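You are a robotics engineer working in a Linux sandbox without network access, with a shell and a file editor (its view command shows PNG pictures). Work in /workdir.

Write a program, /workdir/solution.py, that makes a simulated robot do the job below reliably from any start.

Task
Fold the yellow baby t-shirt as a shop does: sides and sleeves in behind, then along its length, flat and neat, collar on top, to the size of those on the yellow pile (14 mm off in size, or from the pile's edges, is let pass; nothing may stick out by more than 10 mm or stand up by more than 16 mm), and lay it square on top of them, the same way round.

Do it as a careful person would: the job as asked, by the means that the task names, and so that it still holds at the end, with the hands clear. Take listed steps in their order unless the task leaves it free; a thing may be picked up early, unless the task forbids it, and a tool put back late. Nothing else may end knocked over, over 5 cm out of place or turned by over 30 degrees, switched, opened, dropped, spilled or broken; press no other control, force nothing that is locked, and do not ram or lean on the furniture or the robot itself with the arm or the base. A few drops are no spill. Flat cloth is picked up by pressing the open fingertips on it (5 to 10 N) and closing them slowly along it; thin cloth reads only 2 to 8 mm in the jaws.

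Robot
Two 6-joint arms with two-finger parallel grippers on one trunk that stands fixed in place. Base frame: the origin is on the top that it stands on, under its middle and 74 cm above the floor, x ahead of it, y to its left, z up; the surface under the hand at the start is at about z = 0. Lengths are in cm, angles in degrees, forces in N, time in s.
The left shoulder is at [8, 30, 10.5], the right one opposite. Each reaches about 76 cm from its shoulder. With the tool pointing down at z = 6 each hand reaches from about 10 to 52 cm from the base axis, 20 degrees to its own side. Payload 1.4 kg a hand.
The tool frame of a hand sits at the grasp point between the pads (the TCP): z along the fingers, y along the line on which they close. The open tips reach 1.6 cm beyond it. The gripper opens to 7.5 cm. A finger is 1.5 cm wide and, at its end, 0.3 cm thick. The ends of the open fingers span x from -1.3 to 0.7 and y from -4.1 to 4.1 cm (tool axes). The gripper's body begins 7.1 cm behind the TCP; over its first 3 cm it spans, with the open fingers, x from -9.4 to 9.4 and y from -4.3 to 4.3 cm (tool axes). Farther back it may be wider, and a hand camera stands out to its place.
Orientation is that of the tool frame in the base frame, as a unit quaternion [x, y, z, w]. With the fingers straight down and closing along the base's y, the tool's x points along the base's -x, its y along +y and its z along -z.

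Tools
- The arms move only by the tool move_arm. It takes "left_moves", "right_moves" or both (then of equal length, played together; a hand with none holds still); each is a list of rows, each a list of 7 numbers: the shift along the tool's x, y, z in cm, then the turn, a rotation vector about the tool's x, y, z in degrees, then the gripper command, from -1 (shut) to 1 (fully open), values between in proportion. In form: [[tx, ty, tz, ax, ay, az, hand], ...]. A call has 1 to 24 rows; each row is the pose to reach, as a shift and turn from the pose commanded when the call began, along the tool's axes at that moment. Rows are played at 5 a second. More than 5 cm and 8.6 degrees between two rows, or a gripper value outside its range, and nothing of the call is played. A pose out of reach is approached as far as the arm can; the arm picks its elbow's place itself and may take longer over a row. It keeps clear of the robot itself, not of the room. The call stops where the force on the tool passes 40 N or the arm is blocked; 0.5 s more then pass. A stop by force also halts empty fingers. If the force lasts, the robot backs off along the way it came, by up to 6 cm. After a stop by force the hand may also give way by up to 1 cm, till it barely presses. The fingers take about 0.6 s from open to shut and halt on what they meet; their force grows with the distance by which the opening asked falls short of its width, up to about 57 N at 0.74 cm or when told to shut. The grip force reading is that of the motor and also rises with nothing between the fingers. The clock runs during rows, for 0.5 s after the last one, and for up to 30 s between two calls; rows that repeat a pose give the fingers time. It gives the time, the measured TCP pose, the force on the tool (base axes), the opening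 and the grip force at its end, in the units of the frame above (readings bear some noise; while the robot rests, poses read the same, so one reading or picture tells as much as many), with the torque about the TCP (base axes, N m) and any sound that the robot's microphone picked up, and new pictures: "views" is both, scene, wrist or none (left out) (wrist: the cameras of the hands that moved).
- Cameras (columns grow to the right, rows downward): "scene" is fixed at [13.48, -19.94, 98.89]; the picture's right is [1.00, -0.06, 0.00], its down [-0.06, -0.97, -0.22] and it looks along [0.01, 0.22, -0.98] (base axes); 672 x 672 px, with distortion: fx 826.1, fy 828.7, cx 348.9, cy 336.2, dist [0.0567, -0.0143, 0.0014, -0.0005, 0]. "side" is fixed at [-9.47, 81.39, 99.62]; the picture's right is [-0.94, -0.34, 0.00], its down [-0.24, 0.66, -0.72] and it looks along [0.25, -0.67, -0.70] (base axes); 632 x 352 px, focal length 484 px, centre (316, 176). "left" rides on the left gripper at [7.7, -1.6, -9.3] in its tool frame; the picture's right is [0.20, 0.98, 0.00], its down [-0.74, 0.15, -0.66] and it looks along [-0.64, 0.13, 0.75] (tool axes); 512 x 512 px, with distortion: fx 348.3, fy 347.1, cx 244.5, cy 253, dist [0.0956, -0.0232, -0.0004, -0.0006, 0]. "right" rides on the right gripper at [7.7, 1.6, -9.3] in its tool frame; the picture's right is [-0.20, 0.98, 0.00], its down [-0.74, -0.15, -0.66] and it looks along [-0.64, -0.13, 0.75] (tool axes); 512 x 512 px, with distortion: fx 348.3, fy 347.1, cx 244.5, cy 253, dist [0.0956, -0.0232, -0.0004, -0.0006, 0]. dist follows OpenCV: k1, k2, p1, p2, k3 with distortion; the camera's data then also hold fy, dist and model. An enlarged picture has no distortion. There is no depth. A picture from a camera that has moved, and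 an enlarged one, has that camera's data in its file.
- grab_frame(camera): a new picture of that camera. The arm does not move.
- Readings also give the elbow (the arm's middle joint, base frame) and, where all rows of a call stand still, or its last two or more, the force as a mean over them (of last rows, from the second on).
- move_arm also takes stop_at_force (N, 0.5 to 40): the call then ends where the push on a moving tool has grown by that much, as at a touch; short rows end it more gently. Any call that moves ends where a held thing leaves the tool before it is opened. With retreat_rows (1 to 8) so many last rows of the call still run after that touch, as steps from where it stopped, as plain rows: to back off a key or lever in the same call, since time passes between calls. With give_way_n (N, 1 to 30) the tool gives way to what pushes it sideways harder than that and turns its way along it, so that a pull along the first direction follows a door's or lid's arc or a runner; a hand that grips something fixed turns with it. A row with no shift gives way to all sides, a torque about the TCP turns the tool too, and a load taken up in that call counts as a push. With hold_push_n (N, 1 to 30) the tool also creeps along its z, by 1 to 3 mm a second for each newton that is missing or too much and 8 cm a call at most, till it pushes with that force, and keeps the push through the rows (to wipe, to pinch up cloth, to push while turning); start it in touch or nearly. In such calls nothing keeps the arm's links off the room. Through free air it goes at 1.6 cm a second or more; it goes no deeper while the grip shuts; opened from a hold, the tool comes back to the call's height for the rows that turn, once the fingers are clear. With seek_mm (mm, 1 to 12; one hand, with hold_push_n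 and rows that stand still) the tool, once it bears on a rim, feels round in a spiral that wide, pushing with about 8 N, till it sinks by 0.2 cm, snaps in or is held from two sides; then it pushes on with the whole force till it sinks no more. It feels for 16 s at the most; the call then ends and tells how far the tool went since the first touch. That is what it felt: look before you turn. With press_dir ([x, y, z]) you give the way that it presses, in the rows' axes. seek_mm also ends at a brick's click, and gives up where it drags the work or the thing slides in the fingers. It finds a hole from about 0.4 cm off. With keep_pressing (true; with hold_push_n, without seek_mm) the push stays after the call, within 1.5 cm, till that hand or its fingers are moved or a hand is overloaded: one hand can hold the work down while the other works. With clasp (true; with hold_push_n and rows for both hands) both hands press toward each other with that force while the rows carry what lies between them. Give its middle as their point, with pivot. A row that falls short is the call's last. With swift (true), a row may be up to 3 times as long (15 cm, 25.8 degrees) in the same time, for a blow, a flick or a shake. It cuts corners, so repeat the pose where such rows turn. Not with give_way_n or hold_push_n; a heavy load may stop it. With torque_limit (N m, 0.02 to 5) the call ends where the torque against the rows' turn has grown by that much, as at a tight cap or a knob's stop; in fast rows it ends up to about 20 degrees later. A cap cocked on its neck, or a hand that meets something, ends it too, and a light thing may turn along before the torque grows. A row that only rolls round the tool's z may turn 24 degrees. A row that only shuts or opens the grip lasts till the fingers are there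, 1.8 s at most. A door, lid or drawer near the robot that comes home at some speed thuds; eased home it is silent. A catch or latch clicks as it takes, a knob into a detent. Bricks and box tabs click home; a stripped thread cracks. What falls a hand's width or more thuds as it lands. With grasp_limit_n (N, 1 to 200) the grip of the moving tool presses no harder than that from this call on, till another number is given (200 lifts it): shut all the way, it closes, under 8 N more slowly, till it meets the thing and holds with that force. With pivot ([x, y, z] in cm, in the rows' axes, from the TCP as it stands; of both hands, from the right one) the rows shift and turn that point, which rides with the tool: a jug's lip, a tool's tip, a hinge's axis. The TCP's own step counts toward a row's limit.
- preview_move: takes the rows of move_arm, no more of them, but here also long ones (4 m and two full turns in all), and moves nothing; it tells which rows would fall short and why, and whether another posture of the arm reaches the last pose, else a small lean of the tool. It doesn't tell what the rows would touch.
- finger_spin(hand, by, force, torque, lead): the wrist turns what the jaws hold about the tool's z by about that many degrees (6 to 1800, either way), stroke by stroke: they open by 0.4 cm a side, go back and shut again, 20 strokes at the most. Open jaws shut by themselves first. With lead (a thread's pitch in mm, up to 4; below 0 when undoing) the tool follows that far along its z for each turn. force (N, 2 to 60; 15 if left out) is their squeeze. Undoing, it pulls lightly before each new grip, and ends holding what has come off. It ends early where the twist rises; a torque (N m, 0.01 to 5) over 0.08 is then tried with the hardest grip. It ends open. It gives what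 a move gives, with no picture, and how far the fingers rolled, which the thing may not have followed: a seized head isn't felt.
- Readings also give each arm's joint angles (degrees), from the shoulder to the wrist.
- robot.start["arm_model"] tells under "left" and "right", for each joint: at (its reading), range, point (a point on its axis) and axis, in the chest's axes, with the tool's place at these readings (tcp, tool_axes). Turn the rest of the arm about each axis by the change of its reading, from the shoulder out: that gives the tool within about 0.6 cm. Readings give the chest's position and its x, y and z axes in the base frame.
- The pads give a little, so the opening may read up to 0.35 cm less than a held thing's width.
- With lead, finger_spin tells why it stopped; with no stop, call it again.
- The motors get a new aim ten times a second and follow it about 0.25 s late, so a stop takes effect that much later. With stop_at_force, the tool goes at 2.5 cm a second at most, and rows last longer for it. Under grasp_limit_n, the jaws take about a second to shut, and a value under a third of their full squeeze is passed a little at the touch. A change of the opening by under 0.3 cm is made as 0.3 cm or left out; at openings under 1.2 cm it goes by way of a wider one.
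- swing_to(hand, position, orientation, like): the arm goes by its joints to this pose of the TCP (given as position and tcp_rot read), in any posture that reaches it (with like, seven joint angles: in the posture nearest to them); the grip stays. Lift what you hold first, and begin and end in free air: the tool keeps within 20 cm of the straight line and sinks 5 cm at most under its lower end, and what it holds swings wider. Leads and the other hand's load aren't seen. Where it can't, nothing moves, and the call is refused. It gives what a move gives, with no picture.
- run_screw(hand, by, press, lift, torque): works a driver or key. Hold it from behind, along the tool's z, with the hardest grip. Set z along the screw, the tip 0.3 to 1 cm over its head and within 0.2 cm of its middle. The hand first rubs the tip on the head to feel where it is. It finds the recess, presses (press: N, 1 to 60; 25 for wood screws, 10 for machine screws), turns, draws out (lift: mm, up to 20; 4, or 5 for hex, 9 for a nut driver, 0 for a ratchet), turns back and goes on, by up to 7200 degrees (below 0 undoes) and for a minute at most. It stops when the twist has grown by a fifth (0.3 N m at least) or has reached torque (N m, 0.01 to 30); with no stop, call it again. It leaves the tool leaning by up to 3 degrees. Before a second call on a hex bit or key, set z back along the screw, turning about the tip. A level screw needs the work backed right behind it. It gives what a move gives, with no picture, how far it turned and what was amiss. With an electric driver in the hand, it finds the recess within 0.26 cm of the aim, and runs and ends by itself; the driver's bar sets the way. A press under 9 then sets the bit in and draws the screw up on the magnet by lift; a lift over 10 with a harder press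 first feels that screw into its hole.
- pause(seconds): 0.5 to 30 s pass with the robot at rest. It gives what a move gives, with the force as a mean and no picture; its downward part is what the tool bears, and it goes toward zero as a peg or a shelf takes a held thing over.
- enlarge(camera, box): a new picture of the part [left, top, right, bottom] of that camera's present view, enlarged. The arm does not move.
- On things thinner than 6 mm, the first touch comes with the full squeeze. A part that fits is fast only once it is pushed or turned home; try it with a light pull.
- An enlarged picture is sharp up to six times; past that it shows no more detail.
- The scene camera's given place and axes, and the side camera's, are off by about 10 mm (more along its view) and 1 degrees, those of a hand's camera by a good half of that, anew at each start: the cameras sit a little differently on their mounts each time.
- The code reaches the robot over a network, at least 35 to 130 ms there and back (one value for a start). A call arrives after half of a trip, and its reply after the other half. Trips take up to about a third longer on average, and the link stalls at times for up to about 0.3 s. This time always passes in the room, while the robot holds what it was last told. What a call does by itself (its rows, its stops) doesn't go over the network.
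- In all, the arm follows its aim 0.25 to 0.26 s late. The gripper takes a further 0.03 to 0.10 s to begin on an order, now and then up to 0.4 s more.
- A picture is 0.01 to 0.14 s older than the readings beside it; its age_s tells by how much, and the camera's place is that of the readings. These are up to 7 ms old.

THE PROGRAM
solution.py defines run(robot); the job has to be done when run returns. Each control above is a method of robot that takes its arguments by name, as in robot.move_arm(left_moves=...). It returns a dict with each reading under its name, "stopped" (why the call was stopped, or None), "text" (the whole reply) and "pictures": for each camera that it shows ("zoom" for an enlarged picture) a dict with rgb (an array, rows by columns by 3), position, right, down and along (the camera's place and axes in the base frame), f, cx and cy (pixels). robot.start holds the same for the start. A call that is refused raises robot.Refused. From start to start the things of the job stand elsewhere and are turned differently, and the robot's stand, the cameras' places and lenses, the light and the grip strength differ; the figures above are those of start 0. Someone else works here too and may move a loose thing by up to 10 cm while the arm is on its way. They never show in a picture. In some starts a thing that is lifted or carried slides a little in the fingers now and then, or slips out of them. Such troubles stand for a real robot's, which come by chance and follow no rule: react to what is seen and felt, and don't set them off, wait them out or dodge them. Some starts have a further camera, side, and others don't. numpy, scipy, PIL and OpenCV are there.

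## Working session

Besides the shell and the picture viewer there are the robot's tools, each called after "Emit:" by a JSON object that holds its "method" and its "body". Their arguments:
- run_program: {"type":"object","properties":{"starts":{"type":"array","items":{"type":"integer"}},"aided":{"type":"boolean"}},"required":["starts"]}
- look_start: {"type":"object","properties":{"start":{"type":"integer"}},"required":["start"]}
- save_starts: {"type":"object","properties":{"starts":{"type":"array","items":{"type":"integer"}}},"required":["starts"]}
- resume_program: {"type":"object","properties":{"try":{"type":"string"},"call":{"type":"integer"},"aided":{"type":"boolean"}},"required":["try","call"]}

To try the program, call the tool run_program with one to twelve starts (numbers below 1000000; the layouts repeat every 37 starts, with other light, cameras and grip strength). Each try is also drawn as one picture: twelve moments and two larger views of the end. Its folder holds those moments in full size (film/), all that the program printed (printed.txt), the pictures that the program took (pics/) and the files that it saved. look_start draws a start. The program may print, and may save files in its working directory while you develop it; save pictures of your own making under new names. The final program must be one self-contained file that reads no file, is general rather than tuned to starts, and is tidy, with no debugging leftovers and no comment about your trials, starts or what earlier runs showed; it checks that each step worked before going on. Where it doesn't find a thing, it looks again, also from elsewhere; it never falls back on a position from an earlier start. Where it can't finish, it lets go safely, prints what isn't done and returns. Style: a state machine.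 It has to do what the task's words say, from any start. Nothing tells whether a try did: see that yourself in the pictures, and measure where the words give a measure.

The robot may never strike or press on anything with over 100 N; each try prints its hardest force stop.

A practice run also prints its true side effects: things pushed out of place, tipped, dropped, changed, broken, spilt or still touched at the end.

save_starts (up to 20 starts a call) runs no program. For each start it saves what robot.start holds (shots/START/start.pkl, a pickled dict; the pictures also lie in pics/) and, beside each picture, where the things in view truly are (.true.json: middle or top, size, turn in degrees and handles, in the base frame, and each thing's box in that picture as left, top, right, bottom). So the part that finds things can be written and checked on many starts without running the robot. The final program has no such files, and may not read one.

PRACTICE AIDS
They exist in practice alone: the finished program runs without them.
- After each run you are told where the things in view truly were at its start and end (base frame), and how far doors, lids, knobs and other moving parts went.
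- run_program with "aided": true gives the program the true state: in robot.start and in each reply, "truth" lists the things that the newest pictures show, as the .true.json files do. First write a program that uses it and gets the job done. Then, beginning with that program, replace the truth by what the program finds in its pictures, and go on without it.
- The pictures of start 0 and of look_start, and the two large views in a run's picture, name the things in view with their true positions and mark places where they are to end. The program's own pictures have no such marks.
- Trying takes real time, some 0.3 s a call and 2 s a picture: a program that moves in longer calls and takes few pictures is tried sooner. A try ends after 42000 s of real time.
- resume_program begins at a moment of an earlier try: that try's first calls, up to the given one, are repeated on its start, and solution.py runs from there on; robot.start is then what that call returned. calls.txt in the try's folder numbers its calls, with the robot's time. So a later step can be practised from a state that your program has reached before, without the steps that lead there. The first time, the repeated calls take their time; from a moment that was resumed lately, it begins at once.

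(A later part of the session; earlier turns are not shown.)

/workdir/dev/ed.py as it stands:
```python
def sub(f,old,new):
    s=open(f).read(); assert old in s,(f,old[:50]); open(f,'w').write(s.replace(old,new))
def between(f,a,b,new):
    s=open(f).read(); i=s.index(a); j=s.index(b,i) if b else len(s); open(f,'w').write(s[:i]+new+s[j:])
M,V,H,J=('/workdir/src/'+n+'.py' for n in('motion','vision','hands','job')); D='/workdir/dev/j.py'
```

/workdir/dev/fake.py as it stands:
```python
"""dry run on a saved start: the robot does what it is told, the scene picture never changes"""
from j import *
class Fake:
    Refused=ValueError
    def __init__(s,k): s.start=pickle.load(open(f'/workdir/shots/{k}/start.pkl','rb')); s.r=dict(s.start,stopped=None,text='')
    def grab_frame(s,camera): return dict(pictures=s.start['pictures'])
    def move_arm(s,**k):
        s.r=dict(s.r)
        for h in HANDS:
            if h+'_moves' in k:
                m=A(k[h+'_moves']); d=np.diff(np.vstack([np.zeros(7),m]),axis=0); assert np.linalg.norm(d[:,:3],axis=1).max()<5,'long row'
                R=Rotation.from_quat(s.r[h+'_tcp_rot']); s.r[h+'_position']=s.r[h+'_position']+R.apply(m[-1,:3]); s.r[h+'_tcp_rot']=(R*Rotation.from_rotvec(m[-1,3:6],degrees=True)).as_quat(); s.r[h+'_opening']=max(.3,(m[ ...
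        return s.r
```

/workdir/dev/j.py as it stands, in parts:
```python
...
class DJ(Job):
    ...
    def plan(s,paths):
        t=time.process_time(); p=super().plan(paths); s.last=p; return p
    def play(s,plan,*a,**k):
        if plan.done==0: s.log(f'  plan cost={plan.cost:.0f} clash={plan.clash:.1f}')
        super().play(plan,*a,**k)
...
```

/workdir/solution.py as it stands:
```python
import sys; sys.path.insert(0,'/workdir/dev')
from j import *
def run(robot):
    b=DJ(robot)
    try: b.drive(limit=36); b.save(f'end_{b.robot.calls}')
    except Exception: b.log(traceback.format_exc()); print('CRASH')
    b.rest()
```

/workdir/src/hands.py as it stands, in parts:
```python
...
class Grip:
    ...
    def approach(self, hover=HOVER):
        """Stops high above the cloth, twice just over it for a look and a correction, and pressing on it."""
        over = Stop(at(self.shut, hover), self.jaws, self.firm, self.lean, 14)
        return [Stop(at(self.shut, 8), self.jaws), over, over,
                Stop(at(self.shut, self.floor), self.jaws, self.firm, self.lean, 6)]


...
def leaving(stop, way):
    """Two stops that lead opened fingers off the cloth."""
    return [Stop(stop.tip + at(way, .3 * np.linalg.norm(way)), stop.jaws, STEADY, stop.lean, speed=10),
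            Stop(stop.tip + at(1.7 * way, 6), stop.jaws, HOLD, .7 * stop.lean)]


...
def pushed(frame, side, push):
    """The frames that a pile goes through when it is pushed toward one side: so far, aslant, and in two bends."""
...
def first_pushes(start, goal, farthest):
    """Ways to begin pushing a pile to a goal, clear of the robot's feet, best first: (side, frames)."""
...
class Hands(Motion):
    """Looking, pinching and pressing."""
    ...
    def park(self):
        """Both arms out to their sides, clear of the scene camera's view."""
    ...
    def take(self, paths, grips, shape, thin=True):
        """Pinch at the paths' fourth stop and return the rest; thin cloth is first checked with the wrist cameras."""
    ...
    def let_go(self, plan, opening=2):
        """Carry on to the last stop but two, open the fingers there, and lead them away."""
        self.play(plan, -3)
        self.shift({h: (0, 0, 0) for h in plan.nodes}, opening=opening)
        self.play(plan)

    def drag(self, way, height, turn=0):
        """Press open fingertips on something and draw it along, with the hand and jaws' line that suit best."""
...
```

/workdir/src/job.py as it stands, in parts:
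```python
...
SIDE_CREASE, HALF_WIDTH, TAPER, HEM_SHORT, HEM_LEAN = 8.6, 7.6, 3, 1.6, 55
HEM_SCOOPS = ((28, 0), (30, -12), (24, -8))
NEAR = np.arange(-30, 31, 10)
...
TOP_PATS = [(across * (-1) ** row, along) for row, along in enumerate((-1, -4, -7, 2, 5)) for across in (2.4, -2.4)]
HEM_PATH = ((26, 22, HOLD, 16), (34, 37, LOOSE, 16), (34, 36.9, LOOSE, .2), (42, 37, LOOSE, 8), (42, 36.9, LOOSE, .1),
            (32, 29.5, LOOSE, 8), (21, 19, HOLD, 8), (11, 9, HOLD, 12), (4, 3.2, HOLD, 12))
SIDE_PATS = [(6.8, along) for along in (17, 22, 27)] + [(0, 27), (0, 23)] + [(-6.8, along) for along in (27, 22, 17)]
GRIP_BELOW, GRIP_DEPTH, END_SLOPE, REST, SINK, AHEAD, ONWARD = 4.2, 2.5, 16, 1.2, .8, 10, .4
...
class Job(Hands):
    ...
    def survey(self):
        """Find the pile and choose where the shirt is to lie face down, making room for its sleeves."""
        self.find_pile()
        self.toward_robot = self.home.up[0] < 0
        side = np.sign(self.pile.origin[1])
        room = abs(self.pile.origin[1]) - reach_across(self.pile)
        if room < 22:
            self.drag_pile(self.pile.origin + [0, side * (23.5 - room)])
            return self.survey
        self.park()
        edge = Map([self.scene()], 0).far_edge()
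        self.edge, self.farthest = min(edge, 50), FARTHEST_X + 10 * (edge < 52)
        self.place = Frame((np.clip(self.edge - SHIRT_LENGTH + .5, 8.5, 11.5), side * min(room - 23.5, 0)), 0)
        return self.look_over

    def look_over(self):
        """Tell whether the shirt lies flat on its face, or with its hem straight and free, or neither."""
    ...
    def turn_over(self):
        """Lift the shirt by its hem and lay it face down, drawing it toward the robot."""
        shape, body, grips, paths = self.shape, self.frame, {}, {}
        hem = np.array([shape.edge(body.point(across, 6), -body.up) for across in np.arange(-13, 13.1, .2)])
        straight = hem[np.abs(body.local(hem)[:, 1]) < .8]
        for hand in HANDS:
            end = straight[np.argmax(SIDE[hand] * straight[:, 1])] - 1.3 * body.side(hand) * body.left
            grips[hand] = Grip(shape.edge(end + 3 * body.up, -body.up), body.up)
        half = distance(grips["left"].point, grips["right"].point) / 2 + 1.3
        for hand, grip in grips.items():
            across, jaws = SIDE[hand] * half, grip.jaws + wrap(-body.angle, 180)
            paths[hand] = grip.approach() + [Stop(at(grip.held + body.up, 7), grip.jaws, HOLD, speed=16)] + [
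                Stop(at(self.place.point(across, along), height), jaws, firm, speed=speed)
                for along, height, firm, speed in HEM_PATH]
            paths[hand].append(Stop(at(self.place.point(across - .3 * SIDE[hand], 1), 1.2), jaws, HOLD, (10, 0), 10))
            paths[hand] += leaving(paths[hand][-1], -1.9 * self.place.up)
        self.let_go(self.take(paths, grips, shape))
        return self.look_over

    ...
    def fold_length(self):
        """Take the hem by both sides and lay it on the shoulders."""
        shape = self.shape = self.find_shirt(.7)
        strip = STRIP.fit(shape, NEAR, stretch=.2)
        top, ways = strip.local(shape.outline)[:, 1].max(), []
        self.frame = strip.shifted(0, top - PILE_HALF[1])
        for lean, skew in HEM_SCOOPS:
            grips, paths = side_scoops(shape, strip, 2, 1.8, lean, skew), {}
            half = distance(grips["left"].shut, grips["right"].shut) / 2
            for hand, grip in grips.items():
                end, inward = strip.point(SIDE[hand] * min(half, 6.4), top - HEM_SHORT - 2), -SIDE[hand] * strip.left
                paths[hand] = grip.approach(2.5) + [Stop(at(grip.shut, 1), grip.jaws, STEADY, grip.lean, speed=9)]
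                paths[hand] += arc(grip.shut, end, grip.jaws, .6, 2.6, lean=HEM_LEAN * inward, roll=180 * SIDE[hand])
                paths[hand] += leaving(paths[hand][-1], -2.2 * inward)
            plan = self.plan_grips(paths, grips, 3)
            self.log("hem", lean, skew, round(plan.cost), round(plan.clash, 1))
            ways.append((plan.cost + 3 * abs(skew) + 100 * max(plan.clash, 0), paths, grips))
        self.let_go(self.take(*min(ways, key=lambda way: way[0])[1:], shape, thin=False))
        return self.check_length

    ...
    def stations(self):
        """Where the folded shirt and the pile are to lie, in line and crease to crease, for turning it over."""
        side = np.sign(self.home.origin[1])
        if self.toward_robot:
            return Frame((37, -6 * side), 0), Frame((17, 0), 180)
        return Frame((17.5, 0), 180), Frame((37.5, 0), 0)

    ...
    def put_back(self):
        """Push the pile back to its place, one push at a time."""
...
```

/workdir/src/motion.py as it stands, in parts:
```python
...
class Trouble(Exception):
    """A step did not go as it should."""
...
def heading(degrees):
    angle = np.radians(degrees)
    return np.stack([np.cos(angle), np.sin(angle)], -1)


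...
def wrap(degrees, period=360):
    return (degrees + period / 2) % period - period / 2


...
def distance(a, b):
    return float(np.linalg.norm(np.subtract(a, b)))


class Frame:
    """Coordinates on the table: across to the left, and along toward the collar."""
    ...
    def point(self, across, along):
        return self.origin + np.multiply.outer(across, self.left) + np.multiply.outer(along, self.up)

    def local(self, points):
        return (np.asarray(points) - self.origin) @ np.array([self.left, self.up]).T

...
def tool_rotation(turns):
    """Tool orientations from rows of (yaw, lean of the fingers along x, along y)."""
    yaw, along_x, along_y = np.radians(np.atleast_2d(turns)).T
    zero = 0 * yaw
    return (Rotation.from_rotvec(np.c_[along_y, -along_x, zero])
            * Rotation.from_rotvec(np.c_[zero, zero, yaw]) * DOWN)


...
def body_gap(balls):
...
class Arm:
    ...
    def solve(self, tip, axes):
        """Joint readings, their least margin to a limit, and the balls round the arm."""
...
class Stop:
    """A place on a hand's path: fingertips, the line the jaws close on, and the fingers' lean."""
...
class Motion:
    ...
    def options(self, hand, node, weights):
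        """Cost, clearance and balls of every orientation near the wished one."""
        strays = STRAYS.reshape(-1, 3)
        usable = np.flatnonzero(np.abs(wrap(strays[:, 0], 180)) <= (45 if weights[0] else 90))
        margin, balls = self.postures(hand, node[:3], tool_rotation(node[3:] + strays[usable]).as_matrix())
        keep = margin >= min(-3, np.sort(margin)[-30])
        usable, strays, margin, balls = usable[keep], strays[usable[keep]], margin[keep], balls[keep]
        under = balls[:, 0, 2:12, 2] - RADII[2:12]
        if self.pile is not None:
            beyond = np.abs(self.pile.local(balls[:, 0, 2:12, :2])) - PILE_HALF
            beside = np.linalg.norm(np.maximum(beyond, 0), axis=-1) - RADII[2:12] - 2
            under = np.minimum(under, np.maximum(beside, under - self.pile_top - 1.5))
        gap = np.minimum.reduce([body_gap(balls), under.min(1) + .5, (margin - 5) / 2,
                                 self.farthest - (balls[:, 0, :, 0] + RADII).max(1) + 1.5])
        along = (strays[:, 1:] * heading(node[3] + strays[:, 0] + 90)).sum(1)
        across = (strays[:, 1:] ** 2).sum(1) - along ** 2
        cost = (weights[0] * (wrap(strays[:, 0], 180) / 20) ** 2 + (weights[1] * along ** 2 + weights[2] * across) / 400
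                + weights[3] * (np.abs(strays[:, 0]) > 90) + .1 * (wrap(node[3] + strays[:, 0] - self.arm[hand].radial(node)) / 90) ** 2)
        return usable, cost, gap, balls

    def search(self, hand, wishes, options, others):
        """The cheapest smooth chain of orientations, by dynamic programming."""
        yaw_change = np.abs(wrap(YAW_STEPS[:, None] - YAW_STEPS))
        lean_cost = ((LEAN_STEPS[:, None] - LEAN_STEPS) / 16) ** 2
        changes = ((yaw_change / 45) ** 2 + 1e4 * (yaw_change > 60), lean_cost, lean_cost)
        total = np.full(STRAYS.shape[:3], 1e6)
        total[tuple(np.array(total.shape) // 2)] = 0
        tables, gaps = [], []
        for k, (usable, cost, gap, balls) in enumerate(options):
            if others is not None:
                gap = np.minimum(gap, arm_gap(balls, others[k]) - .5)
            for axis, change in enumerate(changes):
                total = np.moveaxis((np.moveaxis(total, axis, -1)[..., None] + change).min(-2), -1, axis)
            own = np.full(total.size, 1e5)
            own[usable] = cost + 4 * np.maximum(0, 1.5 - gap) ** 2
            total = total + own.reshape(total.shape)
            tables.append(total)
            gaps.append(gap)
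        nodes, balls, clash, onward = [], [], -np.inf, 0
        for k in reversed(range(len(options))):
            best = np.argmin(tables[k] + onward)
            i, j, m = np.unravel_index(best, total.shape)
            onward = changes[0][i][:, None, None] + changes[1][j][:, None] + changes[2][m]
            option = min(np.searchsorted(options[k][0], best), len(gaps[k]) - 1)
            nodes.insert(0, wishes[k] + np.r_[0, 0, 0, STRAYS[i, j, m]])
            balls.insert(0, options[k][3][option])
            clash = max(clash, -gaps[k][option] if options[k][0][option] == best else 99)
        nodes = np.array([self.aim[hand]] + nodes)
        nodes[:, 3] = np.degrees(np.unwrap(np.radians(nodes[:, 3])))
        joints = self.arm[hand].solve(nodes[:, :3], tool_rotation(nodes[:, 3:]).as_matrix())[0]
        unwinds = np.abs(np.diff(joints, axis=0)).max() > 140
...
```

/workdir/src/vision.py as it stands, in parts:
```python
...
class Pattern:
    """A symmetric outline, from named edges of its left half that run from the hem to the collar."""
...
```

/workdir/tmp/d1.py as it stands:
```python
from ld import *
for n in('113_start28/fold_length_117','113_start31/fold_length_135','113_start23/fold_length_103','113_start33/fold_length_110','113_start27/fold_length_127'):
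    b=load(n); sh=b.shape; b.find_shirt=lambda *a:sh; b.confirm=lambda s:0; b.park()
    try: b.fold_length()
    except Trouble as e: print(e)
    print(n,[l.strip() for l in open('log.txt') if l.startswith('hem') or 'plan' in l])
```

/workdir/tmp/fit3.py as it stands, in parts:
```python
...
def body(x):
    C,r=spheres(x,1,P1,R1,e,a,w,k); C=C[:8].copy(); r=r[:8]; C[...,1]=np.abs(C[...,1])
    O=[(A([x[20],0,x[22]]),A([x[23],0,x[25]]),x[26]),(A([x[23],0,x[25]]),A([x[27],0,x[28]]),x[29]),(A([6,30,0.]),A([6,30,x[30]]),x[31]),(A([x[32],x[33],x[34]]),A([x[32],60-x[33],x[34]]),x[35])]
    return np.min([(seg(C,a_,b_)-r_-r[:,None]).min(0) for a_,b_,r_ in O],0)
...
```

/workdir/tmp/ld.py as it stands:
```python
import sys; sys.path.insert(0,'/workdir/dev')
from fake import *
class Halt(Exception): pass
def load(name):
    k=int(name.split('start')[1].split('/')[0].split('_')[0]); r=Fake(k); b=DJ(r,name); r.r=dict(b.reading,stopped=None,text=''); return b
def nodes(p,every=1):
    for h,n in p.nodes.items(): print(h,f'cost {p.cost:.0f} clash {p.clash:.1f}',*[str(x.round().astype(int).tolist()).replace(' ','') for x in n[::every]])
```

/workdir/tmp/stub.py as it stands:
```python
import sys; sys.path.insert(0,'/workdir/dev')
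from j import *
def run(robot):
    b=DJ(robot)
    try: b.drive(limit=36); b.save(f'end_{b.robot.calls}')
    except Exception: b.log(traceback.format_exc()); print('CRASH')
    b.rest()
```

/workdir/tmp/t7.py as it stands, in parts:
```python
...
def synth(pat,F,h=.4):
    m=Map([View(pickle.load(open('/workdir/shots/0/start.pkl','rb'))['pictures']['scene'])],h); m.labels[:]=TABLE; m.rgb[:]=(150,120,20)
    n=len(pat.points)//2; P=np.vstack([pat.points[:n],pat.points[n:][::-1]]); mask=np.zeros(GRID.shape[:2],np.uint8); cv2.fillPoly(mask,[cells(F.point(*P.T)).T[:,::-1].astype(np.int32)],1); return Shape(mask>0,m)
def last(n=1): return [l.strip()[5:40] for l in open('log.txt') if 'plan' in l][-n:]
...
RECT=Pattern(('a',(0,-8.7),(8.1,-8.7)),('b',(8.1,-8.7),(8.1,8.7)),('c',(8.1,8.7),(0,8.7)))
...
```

```bash
cd /workdir && cat > tmp/d2.py <<'E'
from ld import *
for n in('113_start28/fold_length_117','113_start31/fold_length_135'):
    b=load(n); sh=b.shape; b.find_shirt=lambda *a:sh; b.confirm=lambda s:0; b.park()
    try: b.fold_length()
    except Trouble as e: print(e)
    print(n,b.place.origin,b.frame.origin.round(1),round(b.frame.angle))
    for h,N in b.last.nodes.items():
        J,m,B=b.arm[h].solve(N[:,:3],tool_rotation(N[:,3:]).as_matrix()); print(h,b.arm[h].range.tolist())
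        for i in range(4,len(N)): print(i,'*' if i in b.last.marks else ' ',N[i].round().astype(int).tolist(),J[i].round().astype(int).tolist(),round(m[i]),body_gap(B[i:i+1][None])[0].round(1))
E
cd tmp/dry && PYTHONPATH=$PYTHONPATH:/workdir/tmp python3 ../d2.py | tr -d ' ' | head -44
```

```text
noclearpathforthearms
113_start28/fold_length_117[11.5-0.28781765][34.8-2.1]1
right[[-148.0,173.0],[-88.0,118.0],[2.0,175.0],[-88.0,88.0],[2.0,178.0],[-118.0,118.0]]
4[28,-35,12,21,5,-1][-7,-7,107,75,91,-27]1310.2
5[28,-29,12,43,4,-1][9,-7,108,74,93,-33]1410.5
6[27,-24,11,64,4,-1][25,-7,110,74,93,-39]1410.9
7[25,-19,11,86,3,-1][40,-7,112,74,93,-45]1410.8
8[21,-15,10,108,2,0][56,-7,113,73,93,-52]1510.3
9[17,-11,9,129,1,0][71,-8,115,73,92,-58]159.3
10*[11,-9,9,151,0,8][85,-17,123,66,90,-66]225.5
11[11,-9,6,166,0,14][85,-25,136,56,90,-80]324.9
12*[11,-9,3,181,-1,28][83,-43,155,40,87,-97]201.3
13*[11,-9,3,181,-1,28][83,-43,155,40,87,-97]201.3
14*[11,-9,0,181,-1,28][83,-41,162,32,87,-97]13-0.3
15*[11,-8,1,181,-1,28][84,-36,159,30,88,-96]161.3
16[13,-8,3,163,-1,41][75,-49,162,27,80,-84]132.1
17*[14,-8,6,145,-9,55][49,-51,162,27,52,-79]132.2
18[18,-8,8,127,-1,55][45,-45,155,26,55,-67]205.2
19*[21,-8,9,109,-1,55][35,-32,144,30,48,-58]3110.0
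20[26,-7,10,91,-1,55][27,-17,134,32,44,-49]4111.6
21*[30,-7,10,73,-1,55][22,-4,122,35,41,-38]3913.6
22[34,-7,9,55,-1,55][18,8,114,36,39,-25]3715.3
23*[37,-7,7,37,-1,55][15,19,104,37,38,-12]3617.7
24[39,-7,5,19,-1,55][14,26,103,35,38,3]3618.9
25*[40,-7,3,1,-1,55][12,33,101,32,37,19]3521.0
26*[40,-9,3,1,-1,55][9,32,100,38,37,14]3520.1
27[40,-10,6,1,-1,47][10,29,93,49,45,13]3920.5
28*[40,-11,9,1,-1,38][12,27,85,60,53,14]2821.6
left[[-148.0,173.0],[-88.0,118.0],[2.0,175.0],[-88.0,88.0],[2.0,178.0],[-118.0,118.0]]
4[30,35,12,40,5,1][-16,-5,105,72,90,24]1613.5
5[31,29,12,33,4,1][-1,-5,106,71,91,32]1714.5
6[30,22,11,27,4,1][14,-4,106,71,92,41]1714.6
7[27,16,11,21,3,-7][23,-6,110,67,85,44]2114.2
8[23,11,10,14,2,-16][34,-11,118,59,79,50]2913.6
9[18,7,9,8,-7,-24][43,-12,124,53,68,53]3512.0
10*[11,4,9,16,-8,-32][57,-25,139,39,67,78]367.2
11[11,4,6,1,0,-30][65,-25,142,32,78,69]335.3
12*[11,4,3,1,1,-28][65,-21,145,27,80,69]304.6
13*[11,4,3,1,1,-28][65,-21,145,27,80,69]304.6
14*[11,4,0,1,1,-28][65,-18,150,18,80,69]253.6
15*[11,2,1,1,1,-28][67,-15,147,18,80,71]282.9
16[13,2,3,19,1,-41][58,-26,158,8,70,84]174.8
17*[14,2,6,37,-7,-55][44,-24,164,-5,49,98]112.2
18[18,3,8,55,-7,-55][37,-21,158,3,45,108]104.8
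```

```bash
cd /workdir && cat > tmp/e3.py <<'E'
import sys; sys.path.insert(0,'/workdir/dev')
from ed import *
sub(M,"        return usable, cost, gap, balls\n","        return usable, cost, gap, balls, 60 if weights[0] < 1 else 15\n")
sub(M,'"""Cost, clearance and balls of every orientation near the wished one."""','"""Cost, clearance and balls of every orientation near the wished one, and how fast the yaw may stray."""')
sub(M,"        changes = ((yaw_change / 45) ** 2 + 1e4 * (yaw_change > 60), lean_cost, lean_cost)\n",
"        changes = [((yaw_change / 45) ** 2 + 1e4 * (yaw_change > option[4]), lean_cost, lean_cost) for option in options]\n")
sub(M,"for k, (usable, cost, gap, balls) in enumerate(options):","for k, (usable, cost, gap, balls, _) in enumerate(options):")
sub(M,"enumerate(changes):","enumerate(changes[k]):")
sub(M,"onward = changes[0][i][:, None, None] + changes[1][j][:, None] + changes[2][m]","onward = changes[k][0][i][:, None, None] + lean_cost[j][:, None] + lean_cost[m]")
E
python3 tmp/e3.py; cd tmp/dry && PYTHONPATH=$PYTHONPATH:/workdir/tmp python3 ../d1.py;  PYTHONPATH=$PYTHONPATH:/workdir/tmp python3 ../d2.py | tr -d ' ' | awk 'NR==1||NR==2||(NR>=35&&NR<=48)'
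```

```text
no clear path for the arms
113_start28/fold_length_117 ['plan cost=1 clash=-2.0', 'hem 28 0 88 1.9', 'hem 30 -12 100 2.1', 'hem 24 -8 103 2.2', 'plan cost=88 clash=1.9']
no clear path for the arms
113_start31/fold_length_135 ['plan cost=1 clash=-1.5', 'hem 28 0 1115 99', 'hem 30 -12 128 1.7', 'hem 24 -8 96 1.5', 'plan cost=96 clash=1.5']
113_start23/fold_length_103 ['plan cost=1 clash=-1.3', 'hem 28 0 16 -0.9', 'hem 30 -12 27 -0.3', 'hem 24 -8 29 -0.1', 'plan cost=16 clash=-0.9', 'plan cost=5 clash=-0.9']
113_start33/fold_length_110 ['plan cost=1 clash=-1.6', 'hem 28 0 15 -0.5', 'hem 30 -12 25 0.2', 'hem 24 -8 34 0.5', 'plan cost=15 clash=-0.5', 'plan cost=8 clash=-0.5']
no clear path for the arms
113_start27/fold_length_127 ['plan cost=0 clash=-1.4', 'hem 28 0 70 0.8', 'hem 30 -12 43 0.8', 'hem 24 -8 39 0.8', 'plan cost=39 clash=0.8']
noclearpathforthearms
113_start28/fold_length_117[11.5-0.28781765][34.8-2.1]1
9[18,7,9,-112,-23,-32][47,-10,120,58,52,-61]3011.6
10*[11,4,9,-134,-32,-32][61,-15,127,49,47,-67]397.6
11[11,4,6,-164,-16,-30][76,-26,140,36,69,-83]356.4
12*[11,4,3,-179,1,-28][92,-26,148,27,92,-87]271.9
13*[11,4,3,-179,1,-28][92,-26,148,27,92,-87]271.9
14*[11,4,0,-179,1,-28][92,-22,153,18,92,-87]22-0.0
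15*[11,2,1,-179,-7,-36][84,-26,157,10,80,-91]181.5
16[13,2,3,-161,1,-41][87,-31,156,10,89,-73]193.1
17*[14,2,6,-143,1,-55][79,-42,162,2,82,-59]132.4
18[18,3,8,-125,1,-55][64,-37,154,8,70,-51]215.9
19*[21,3,9,-107,1,-55][51,-29,144,13,60,-42]3110.0
20[26,3,10,-89,1,-55][40,-18,136,16,52,-33]3912.9
21*[30,3,10,-71,1,-55][32,-6,126,20,47,-23]4515.0
22[34,3,9,-53,1,-55][26,4,119,20,44,-12]4216.7
```

```bash
cd /workdir && cat > tmp/d3.py <<'E'
from t7 import *
import t7
b=t7.b; b.pile=b.home=Frame((26,50),170)
for y in(0,-2.5,-5):
  for x in(9,10,11,12,13):
    o=[]
    for a in(-5,0,5):
        F=b.frame=Frame((x,y),a); sh=synth(Pattern(("hem",(0,0),(6.8,0)),("side",(6.8,0),(8,31)),("s",(8,31),(4.4,33.8)),("c",(4.4,33.8),(0,32.8))),F); b.find_shirt=lambda *a:sh; b.take=lambda *a,**k:0; b.let_go=lambda *a:0
        b.fold_length(); o.append(' '.join('%s/%s'%tuple(l.split()[3:5]) for l in [l for l in open('log.txt') if l.startswith('hem')][-3:]))
    print(x,y,' | '.join(o))
E
cd tmp/dry && PYTHONPATH=$PYTHONPATH:/workdir/tmp python3 ../d3.py
```

```text
9 0 29/0.1 47/0.7 57/1.0 | 27/-0.4 43/0.3 52/0.6 | 30/0.2 49/0.9 59/1.1
10 0 22/-0.4 30/0.1 36/0.4 | 20/-0.9 29/-0.3 34/-0.1 | 27/-0.3 32/0.3 37/0.5
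11 0 19/-1.0 21/-0.5 24/-0.3 | 17/-1.0 19/-0.9 21/-0.8 | 22/-0.8 23/-0.4 25/-0.2
12 0 18/-1.0 17/-1.3 18/-0.8 | 18/-1.5 19/-0.9 18/-0.9 | 19/-1.0 18/-1.1 19/-1.0
13 0 26/-0.8 20/-0.8 20/-0.8 | 19/-1.1 18/-0.9 18/-0.9 | 33/-0.5 20/-1.4 21/-0.9
9 -2.5 42/0.8 60/1.3 66/1.5 | 58/1.3 1047/99 1051/99 | 86/1.9 100/2.3 1081/99
10 -2.5 30/0.1 37/0.6 40/0.7 | 40/0.7 47/1.0 50/1.1 | 61/1.3 66/1.5 68/1.6
11 -2.5 22/-0.6 25/-0.2 27/-0.1 | 29/-0.1 29/0.2 31/0.3 | 39/0.6 41/0.7 41/0.7
12 -2.5 19/-0.6 19/-1.1 20/-1.0 | 22/-0.8 21/-0.7 22/-0.6 | 33/-0.2 27/-0.1 27/-0.1
13 -2.5 21/-0.6 19/-1.2 19/-1.2 | 20/-0.8 19/-0.9 19/-0.9 | 89/0.9 21/-1.0 23/-0.7
9 -5 96/1.8 86/2.0 82/1.9 | 1115/99 1095/99 99/2.2 | 1161/99 1168/99 143/2.5
10 -5 75/1.0 53/1.1 51/1.1 | 117/1.5 87/1.5 68/1.4 | 159/2.1 142/1.9 107/1.7
11 -5 64/1.0 36/0.2 34/0.2 | 88/1.4 57/0.6 44/0.5 | 113/1.6 105/1.1 73/0.9
12 -5 56/1.0 28/-0.3 27/-0.4 | 70/1.3 39/0.2 34/-0.2 | 1111/99 75/0.6 48/0.1
13 -5 49/0.9 26/-0.3 25/-0.4 | 52/1.0 31/0.1 27/-0.3 | 1098/99 48/0.3 35/-0.2
```

```bash
cd /workdir && cat > tmp/e4.py <<'E'
import sys; sys.path.insert(0,'/workdir/dev')
from ed import *
between(J,"HEM_PATH = ","SIDE_PATS","""# Holding the hem: (x, height, firmness, speed) until the shirt hangs still, then (x from the hem's place, ...) to lay it.
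HEM_RISE = ((37.5, 22, HOLD, 16), (45.5, 37, LOOSE, 16), (45.5, 36.9, LOOSE, .2), (53.5, 37, LOOSE, 8), (53.5, 36.9, LOOSE, .1))
HEM_FALL = ((32, 29.5, LOOSE, 8), (21.5, 19, HOLD, 8), (12, 9, HOLD, 12), (5.3, 3.2, HOLD, 12))
""")
sub(J,"HEM_SCOOPS = ((28, 0), (30, -12), (24, -8))","HEM_SCOOPS = ((28, 0), (30, -12))")
sub(J,"np.clip(self.edge - SHIRT_LENGTH + .5, 8.5, 11.5)","np.clip(self.edge - SHIRT_LENGTH + .8, 10, 12)")
between(J,"            paths[hand] = grip.approach() + [Stop(at(grip.held + body.up","            paths[hand] += leaving(paths[hand][-1], -1.9","""            x, y = self.place.point(across, 0)
            paths[hand] = grip.approach() + [Stop(at(grip.held + body.up, 7), grip.jaws, HOLD, speed=16)] + [
                Stop((start + ahead, y, height), jaws, firm, speed=speed)
                for start, part in ((min(x - 12, 0), HEM_RISE), (x, HEM_FALL)) for ahead, height, firm, speed in part]
            paths[hand].append(Stop((x + 2.3, y - .3 * SIDE[hand], 1.2), jaws, HOLD, (10, 0), 10))
""")
sub(J,"""            ways.append((plan.cost + 3 * abs(skew) + 100 * max(plan.clash, 0), paths, grips))
        self.let_go(self.take(*min(ways, key=lambda way: way[0])[1:], shape, thin=False))
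""","""            ways.append((plan.cost + abs(skew) + 100 * max(plan.clash, 0), paths, grips))
        cost, paths, grips = min(ways, key=lambda way: way[0])
        if cost > 90:
            start = strip.point(0, 20)
            self.drag([start, start + np.clip((13, 0) - strip.origin, -4, 4)], .2, -strip.angle)
            return self.check_sides
        self.let_go(self.take(paths, grips, shape, thin=False))
""")
E
python3 tmp/e4.py; cat > tmp/d4.py <<'E'
from t7 import *
import t7
b=t7.b; b.find_pile=lambda:0
homes=[(22,-26,1),(23,-32,23),(24,-22,330),(31,-23,36),(24,-18,341),(31,-24,326),(30,-31,38),(26,-34,28),(31,-31,332),(24,52,196),(34,40,215),(29,42,154),(19,54,185),(16,50,180),(29,27,148),(18+8,36,203),(25,26,165),(23,45,149),(21,52,173)]
for x,y,a in homes:
    b.home=Frame((x,y),a); b.toward_robot=y>0; b.farthest=55.5+10*(y>0); b.pile=b.stations()[1]; b.pile_top=8; b.stacked=True; b.pile_moved=False; o=[]; t=time.time()
    for k in range(7):
        b.park(); p=b.pile
        try: r=b.put_back()
        except Trouble as e: o.append('!'+str(e)); break
        if r!=b.put_back: break
        o.append(f'{next(iter(b.last.nodes))[0]}({b.pile.origin[0]:.0f},{b.pile.origin[1]:.0f},{b.pile.angle:.0f}){last()[0][5:]}')
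    print((x,y,a),*o,f'{time.time()-t:.0f}s')
E
cd tmp/dry && PYTHONPATH=$PYTHONPATH:/workdir/tmp python3 ../d4.py | sed 's/clash=//g'
```

```text
(22, -26, 1) r(34,-25,0)2 -2.1 r(28,-45,1)26 -0.6 r(42,-45,-18)11 -1.1 r(36,-61,-1)60 -0.1 !the pile cannot be pushed toward its place 91s
(23, -32, 23) r(34,-27,16)2 -2.2 r(35,-49,15)6 -1.0 !the pile cannot be pushed toward its place 41s
(24, -22, 330) r(29,-24,-29)3 -2.2 r(24,-22,-30)221 -0.3 6s
(31, -23, 36) r(37,-31,26)1 -1.9 r(32,-22,36)185 -0.1 6s
(24, -18, 341) r(33,-20,-16)2 -2.2 r(34,-2,-18)4 -2.0 r(28,-19,-19)3 -1.6 r(30,-8,-19)2 -1.4 r(26,-19,-19)3 -1.7 57s
(31, -24, 326) r(31,-25,-34)7 -2.1 3s
(30, -31, 38) r(34,-29,15)2 -1.5 r(38,-41,27)5 -1.7 r(44,-36,27)1 -2.8 r(46,-50,16)3 -2.3 !the pile cannot be pushed toward its place 89s
(26, -34, 28) r(35,-30,19)2 -2.2 r(37,-48,23)5 -1.2 !the pile cannot be pushed toward its place 63s
(31, -31, 332) r(31,-31,-28)37 -1.4 4s
(24, 52, 196) r(24,26,162)1 -1.5 r(24,52,196)11 -1.7 7s
(34, 40, 215) r(24,24,167)1 -1.5 r(27,50,201)9 -1.4 r(26,51,201)4 -1.3 r(33,39,215)85 -1.1 36s
(29, 42, 154) r(22,21,160)1 -1.5 r(31,41,154)15 -0.8 6s
(19, 54, 185) r(24,26,161)1 -1.5 r(25,54,184)11 -1.9 r(24,54,184)244 -0.2 r(20,66,185)1 -2.2 !the pile cannot be pushed toward its place 87s
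(16, 50, 180) r(23,23,159)1 -1.5 r(26,49,176)12 -1.4 r(16,50,180)154 -0.7 10s
(29, 27, 148) r(29,27,148)1 -1.5 4s
(26, 36, 203) r(24,30,185)1 -1.5 r(23,43,198)11 -0.9 r(26,36,203)35 -0.6 11s
(25, 26, 165) r(25,26,165)1 -1.5 4s
(23, 45, 149) r(26,29,154)1 -1.5 r(31,40,151)6 -1.5 r(23,45,149)169 -0.8 10s
(21, 52, 173) r(23,24,159)1 -1.5 r(28,51,172)12 -1.6 r(21,52,173)214 -0.3 10s
```

```bash
cd /workdir && cat > tmp/e5.py <<'E'
import sys; sys.path.insert(0,'/workdir/dev')
from ed import *
between(H,"def first_pushes","class Hands(Motion)",'''def first_pushes(start, goal):
    """The best ways to begin pushing a pile to a goal, clear of the robot's feet: (side, slant, frames).

    The wrists cannot lean toward the robot, so the pile gets nearer to it only by slanted pushes.
    """
    def misses(pushes, sides):
        frame, terms = start, []
        for side, push in zip(sides, pushes.reshape(2, 4)):
            frames = pushed(frame, side, push)
            feet = np.linalg.norm(np.maximum(np.abs([f.local(FEET[:, :2]) for f in frames]) - PILE_HALF, 0), axis=-1)
            hand = np.array([f.origin - 17 * heading(f.angle + side) for f in frames])
            room = np.linalg.norm(hand[:, None] - FEET[:, :2], axis=-1) - FEET[:, 2] - 5
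            terms += [np.maximum(FEET[:, 2] + 1 - feet, 0).ravel(), np.minimum(room, 0).ravel() * min(push[0], 3) / 6,
                      push / [40, 60, 4, 4]]
            frame = frames[-1]
        return np.concatenate([frame.origin - goal.origin, [wrap(frame.angle - goal.angle) / 6], *terms])

    routes = []
    for sides in itertools.product([s for s in (0, 90, 180, 270) if heading(start.angle + s)[0] > -.7], repeat=2):
        lengths = [np.clip((goal.origin - start.origin) @ heading(start.angle + s) / sides.count(s), 2, 30) for s in sides]
        fit = optimize.least_squares(misses, np.c_[lengths, np.zeros((2, 3))].ravel(), args=(sides,), max_nfev=20,
                                     bounds=([0, -28, -1.3, -1.3] * 2, [36, 28, 1.3, 1.3] * 2), x_scale=[5, 8, .5, .5] * 2)
        if fit.x[0] > 1 and fit.cost < (misses(np.zeros(8), sides) ** 2).sum() / 2 - 1:
            routes.append((fit.cost - .04 * fit.x[0], sides[0], fit.x[1], pushed(start, sides[0], fit.x[:4])))
    routes.sort(key=lambda route: route[0])
    return [route[1:] for route in routes if route[0] < routes[0][0] + 3]


''')
between(H,"    def push(self","    def pressing",'''    def push(self, side, slant, frames):
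        """Push a pile through some frames by its lowest shirt, with two fingertips; returns the frame reached."""
        behind = PILE_HALF[1 - side // 90 % 2] + .9
        aside = np.clip(-behind * np.tan(np.radians(slant)), -3.5, 3.5)

        def stop(i, back, height, firm, speed):
            way = Frame(frames[i].origin, frames[i].angle + side)
            return Stop(at(way.point(aside, -behind - back), height), way.angle + 90, firm, PUSH_LEAN * way.up, speed)

        for last in range(len(frames) - 1, 1, -3):
            path = [stop(0, 5, 15, FREE, 22), stop(0, 4.5, 7, SQUARE, 22), stop(0, 3.5, 1.2, SQUARE, 12),
                    *(stop(i, 0, 1.2, SQUARE, 7) for i in range(last + 1)),
                    stop(last, 3.5, 1.6, SQUARE, 10), stop(last, 5, 8, EXACT, 22), stop(last, 5, 14, HOLD, 22)]
            plan = min((self.plan({h: path}) for h in HANDS), key=lambda plan: plan.cost)
            if plan.clash < 0 and plan.cost < 90:
                self.play(plan, opening=WIDE)
                return frames[last]
        return None

''')
between(J,"        if distance(self.pile.origin, self.home.origin) < 2.2","    def finish",'''        off = max(distance(self.pile.origin, self.home.origin) / 5, abs(wrap(self.home.angle - self.pile.angle)) / 30)
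        pile, self.pile = self.pile, None
        try:
            for push in first_pushes(pile, self.home) if off > .5 else ():
                self.pile_moved = True
                if reached := self.push(*push):
                    pile = reached
                    return self.put_back
        finally:
            self.pile = pile
        if off > .9:
            raise Trouble("the pile cannot be pushed to its place")
        return self.finish if self.stacked else self.survey

''')
E
python3 tmp/e5.py; sed -i 's/b.find_pile=lambda:0/b.find_pile=lambda:setattr(b,"pile_moved",False)/' tmp/d4.py; cd tmp/dry && PYTHONPATH=$PYTHONPATH:/workdir/tmp python3 ../d4.py | sed 's/clash=//g'
```

```text
(22, -26, 1) r(25,-31,2)2 -1.8 r(24,-20,3)11 -0.7 r(25,-32,3)1 -1.5 r(24,-20,3)17 -0.3 r(25,-32,3)1 -1.5 r(24,-20,3)17 -0.2 r(25,-32,3)1 -1.5 21s
(23, -32, 23) r(27,-34,17)2 -2.1 r(25,-22,15)45 -1.4 r(29,-39,15)11 -1.4 r(25,-23,15)81 -0.6 r(30,-39,15)11 -1.5 r(25,-23,15)83 -0.5 r(30,-39,15)11 -1.5 21s
(24, -22, 330) r(24,-22,-31)2 -1.6 4s
(31, -23, 36) r(35,-28,33)2 -2.3 !the pile cannot be pushed to its place 18s
(24, -18, 341) r(24,-18,-19)2 -2.1 3s
(31, -24, 326) r(31,-24,-34)7 -1.5 3s
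(30, -31, 38) r(32,-33,37)2 -1.8 20s
(26, -34, 28) r(26,-34,27)2 -2.1 3s
(31, -31, 332) r(31,-31,-28)37 -1.4 3s
(24, 52, 196) !the pile cannot be pushed to its place 5s
(34, 40, 215) !the pile cannot be pushed to its place 11s
(29, 42, 154) r(22,19,170)16 -0.7 r(29,42,154)27 -1.3 6s
(19, 54, 185) r(25,28,179)25 -0.2 r(19,54,185)10 -0.9 6s
(16, 50, 180) !the pile cannot be pushed to its place 6s
(29, 27, 148) r(29,27,148)11 -0.7 3s
(26, 36, 203) r(22,14,180)44 -0.3 r(26,36,203)11 -1.9 6s
(25, 26, 165) r(25,26,165)14 -0.7 3s
(23, 45, 149) r(29,23,166)50 -0.1 r(26,39,160)8 -1.7 r(29,52,153)4 -1.2 !the pile cannot be pushed to its place 27s
(21, 52, 173) r(25,27,176)29 -0.0 r(21,52,173)12 -0.8 6s
```

```bash
cd /workdir && cat > tmp/e6.py <<'E'
import sys; sys.path.insert(0,'/workdir/dev')
from ed import *
between(H,"    routes = []\n","class Hands(Motion)",'''    usable, routes = [side for side in (0, 90, 180, 270) if heading(start.angle + side)[0] > -.7], []
    for sides in [(a,) for a in usable] + [(a, b) for a in usable for b in usable if abs(a - b) != 180]:
        lengths = [(goal.origin - start.origin) @ heading(start.angle + side) / sides.count(side) for side in sides]
        slant = np.clip(3 * start.origin[0] - 39, 10, 28)
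        most = np.array([36, slant, 1.3, 1.3, 36, 28, 1.3, 1.3])[:4 * len(sides)]
        fit = optimize.least_squares(misses, np.c_[np.clip(lengths, 2, 30), np.zeros((len(sides), 3))].ravel(),
                                     args=(sides,), max_nfev=20, x_scale=most, bounds=(-most * (most < 36), most))
        if fit.x[0] > 1 and fit.cost < (misses(0 * fit.x, sides) ** 2).sum() / 2 - 1:
            routes.append((fit.cost + 2 * len(sides) - .02 * fit.x[0], sides[0], fit.x[1], pushed(start, sides[0], fit.x[:4])))
    routes.sort(key=lambda route: route[0])
    return [route[1:] for route in routes if route[0] < routes[0][0] + 3]


''')
sub(H,"pushes.reshape(2, 4)","pushes.reshape(-1, 4)")
sub(H,"[wrap(frame.angle - goal.angle) / 6]","[wrap(frame.angle - goal.angle) / 7]")
E
python3 tmp/e6.py; cd tmp/dry && PYTHONPATH=$PYTHONPATH:/workdir/tmp python3 ../d4.py | sed 's/clash=//g'
```

```text
(22, -26, 1) r(23,-26,3)2 -1.8 4s
(23, -32, 23) r(24,-32,17)2 -2.1 3s
(24, -22, 330) r(24,-22,-30)2 -1.8 3s
(31, -23, 36) r(31,-23,28)2 -2.2 3s
(24, -18, 341) r(24,-18,-19)2 -2.2 3s
(31, -24, 326) r(31,-24,-33)7 -2.1 3s
(30, -31, 38) r(30,-31,34)2 -1.8 3s
(26, -34, 28) r(26,-34,27)2 -2.2 3s
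(31, -31, 332) r(31,-31,-28)36 -1.4 3s
(24, 52, 196) r(24,24,177)26 -0.2 r(24,52,196)18 -1.4 6s
(34, 40, 215) r(21,11,164)24 -0.2 r(33,40,201)64 -0.9 6s
(29, 42, 154) r(22,21,166)10 -0.6 r(26,34,159)0 -1.4 r(29,42,154)6 -1.4 11s
(19, 54, 185) r(25,28,179)24 -0.2 r(19,54,185)10 -0.9 6s
(16, 50, 180) r(30,29,173)24 -0.2 r(17,50,185)9 -1.4 6s
(29, 27, 148) r(29,27,148)11 -0.7 3s
(26, 36, 203) r(25,35,194)25 -0.2 3s
(25, 26, 165) r(25,26,165)14 -0.7 3s
(23, 45, 149) r(27,28,166)24 -0.2 r(24,45,156)12 -1.1 6s
(21, 52, 173) r(25,28,175)21 -0.3 r(21,52,173)9 -1.5 5s
```

```bash
cd /workdir && cat > tmp/d5.py <<'E'
from t7 import *
import t7
b=t7.b; b.find_pile=lambda:0; b.pile=b.home=Frame((26,45),170); b.toward_robot=True
def T(name,f):
    try: r=f(); print(name,getattr(r,'__name__',r),last())
    except Trouble as e: print(name,'!',e,last())
    b.park()
for edge,far,y in((45,65.5,0),(50,55.5,1.5),(41,65.5,-1.5)):
    b.edge,b.farthest=edge,far; F=b.place=Frame((np.clip(edge-33,10,12),y),0); b.park(); b.find_shirt=lambda *a:synth(FLAT,F); b.strokes=0
    T('draw',lambda:b.look_over()()); T('side',lambda:b.look_over()()); T('respread',b.spread); b.cuff_line=90; T('doubt',b.spread)
    b.frame=Frame((min(edge,45),y),180); b.shape=synth(FLAT,b.frame); T('turn',b.turn_over)
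    b.frame=F; b.find_shirt=lambda *a:synth(STRIP,F); T('check',b.check_sides); T('length',b.fold_length); T('cl',b.check_length)
    K=b.frame=b.stations()[0]; b.find_shirt=lambda *a:synth(RECT,K); T('press',b.press); T('tp',b.turn_packet)
b.go({h:[Stop((40,18*SIDE[h],30),90,LOOSE)] for h in HANDS},opening=0); T('down2',b.recover)
b.go({'left':[Stop((30,0,20),90,LOOSE)]},opening=0); T('down1',b.recover); T('finish',b.finish)
E
cd tmp/dry && PYTHONPATH=$PYTHONPATH:/workdir/tmp python3 ../d5.py | tr '\n' ';' | sed 's/clash=//g;s/cost=//g'; cd /workdir; sed -i 's/limit=36/limit=46/' tmp/stub.py; cp tmp/stub.py solution.py
```

```text
draw look_over ['4 -3.4'];side check_sides ['7 -1.6'];respread look_over ['2 -1.6'];doubt look_over ['2 -1.6'];turn look_over ['11 -1.4'];check press_sides ['3 -1.5'];length check_length ['2 -1.5'];cl check_sides ['1 -1.9'];press turn_packet ['5 -1.3'];tp fetch_pile ['1 -1.4'];draw look_over ['4 -3.4'];side check_sides ['6 -1.2'];respread look_over ['3 -2.2'];doubt look_over ['3 -2.2'];turn look_over ['11 -1.3'];check press_sides ['3 -1.5'];length check_length ['4 -1.1'];cl check_sides ['1 -2.2'];press turn_packet ['8 -1.3'];tp fetch_pile ['1 -1.6'];draw look_over ['4 -3.3'];side check_sides ['7 -1.5'];respread look_over ['3 -1.5'];doubt look_over ['3 -1.5'];turn look_over ['15 -1.3'];check press_sides ['3 -1.4'];length check_length ['7 -0.7'];cl check_sides ['1 -2.0'];press turn_packet ['5 -1.3'];tp fetch_pile ['1 -1.4'];down2 None ['1 -1.7'];down1 None ['2 -1.7'];finish None ['2 -1.6'];
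```

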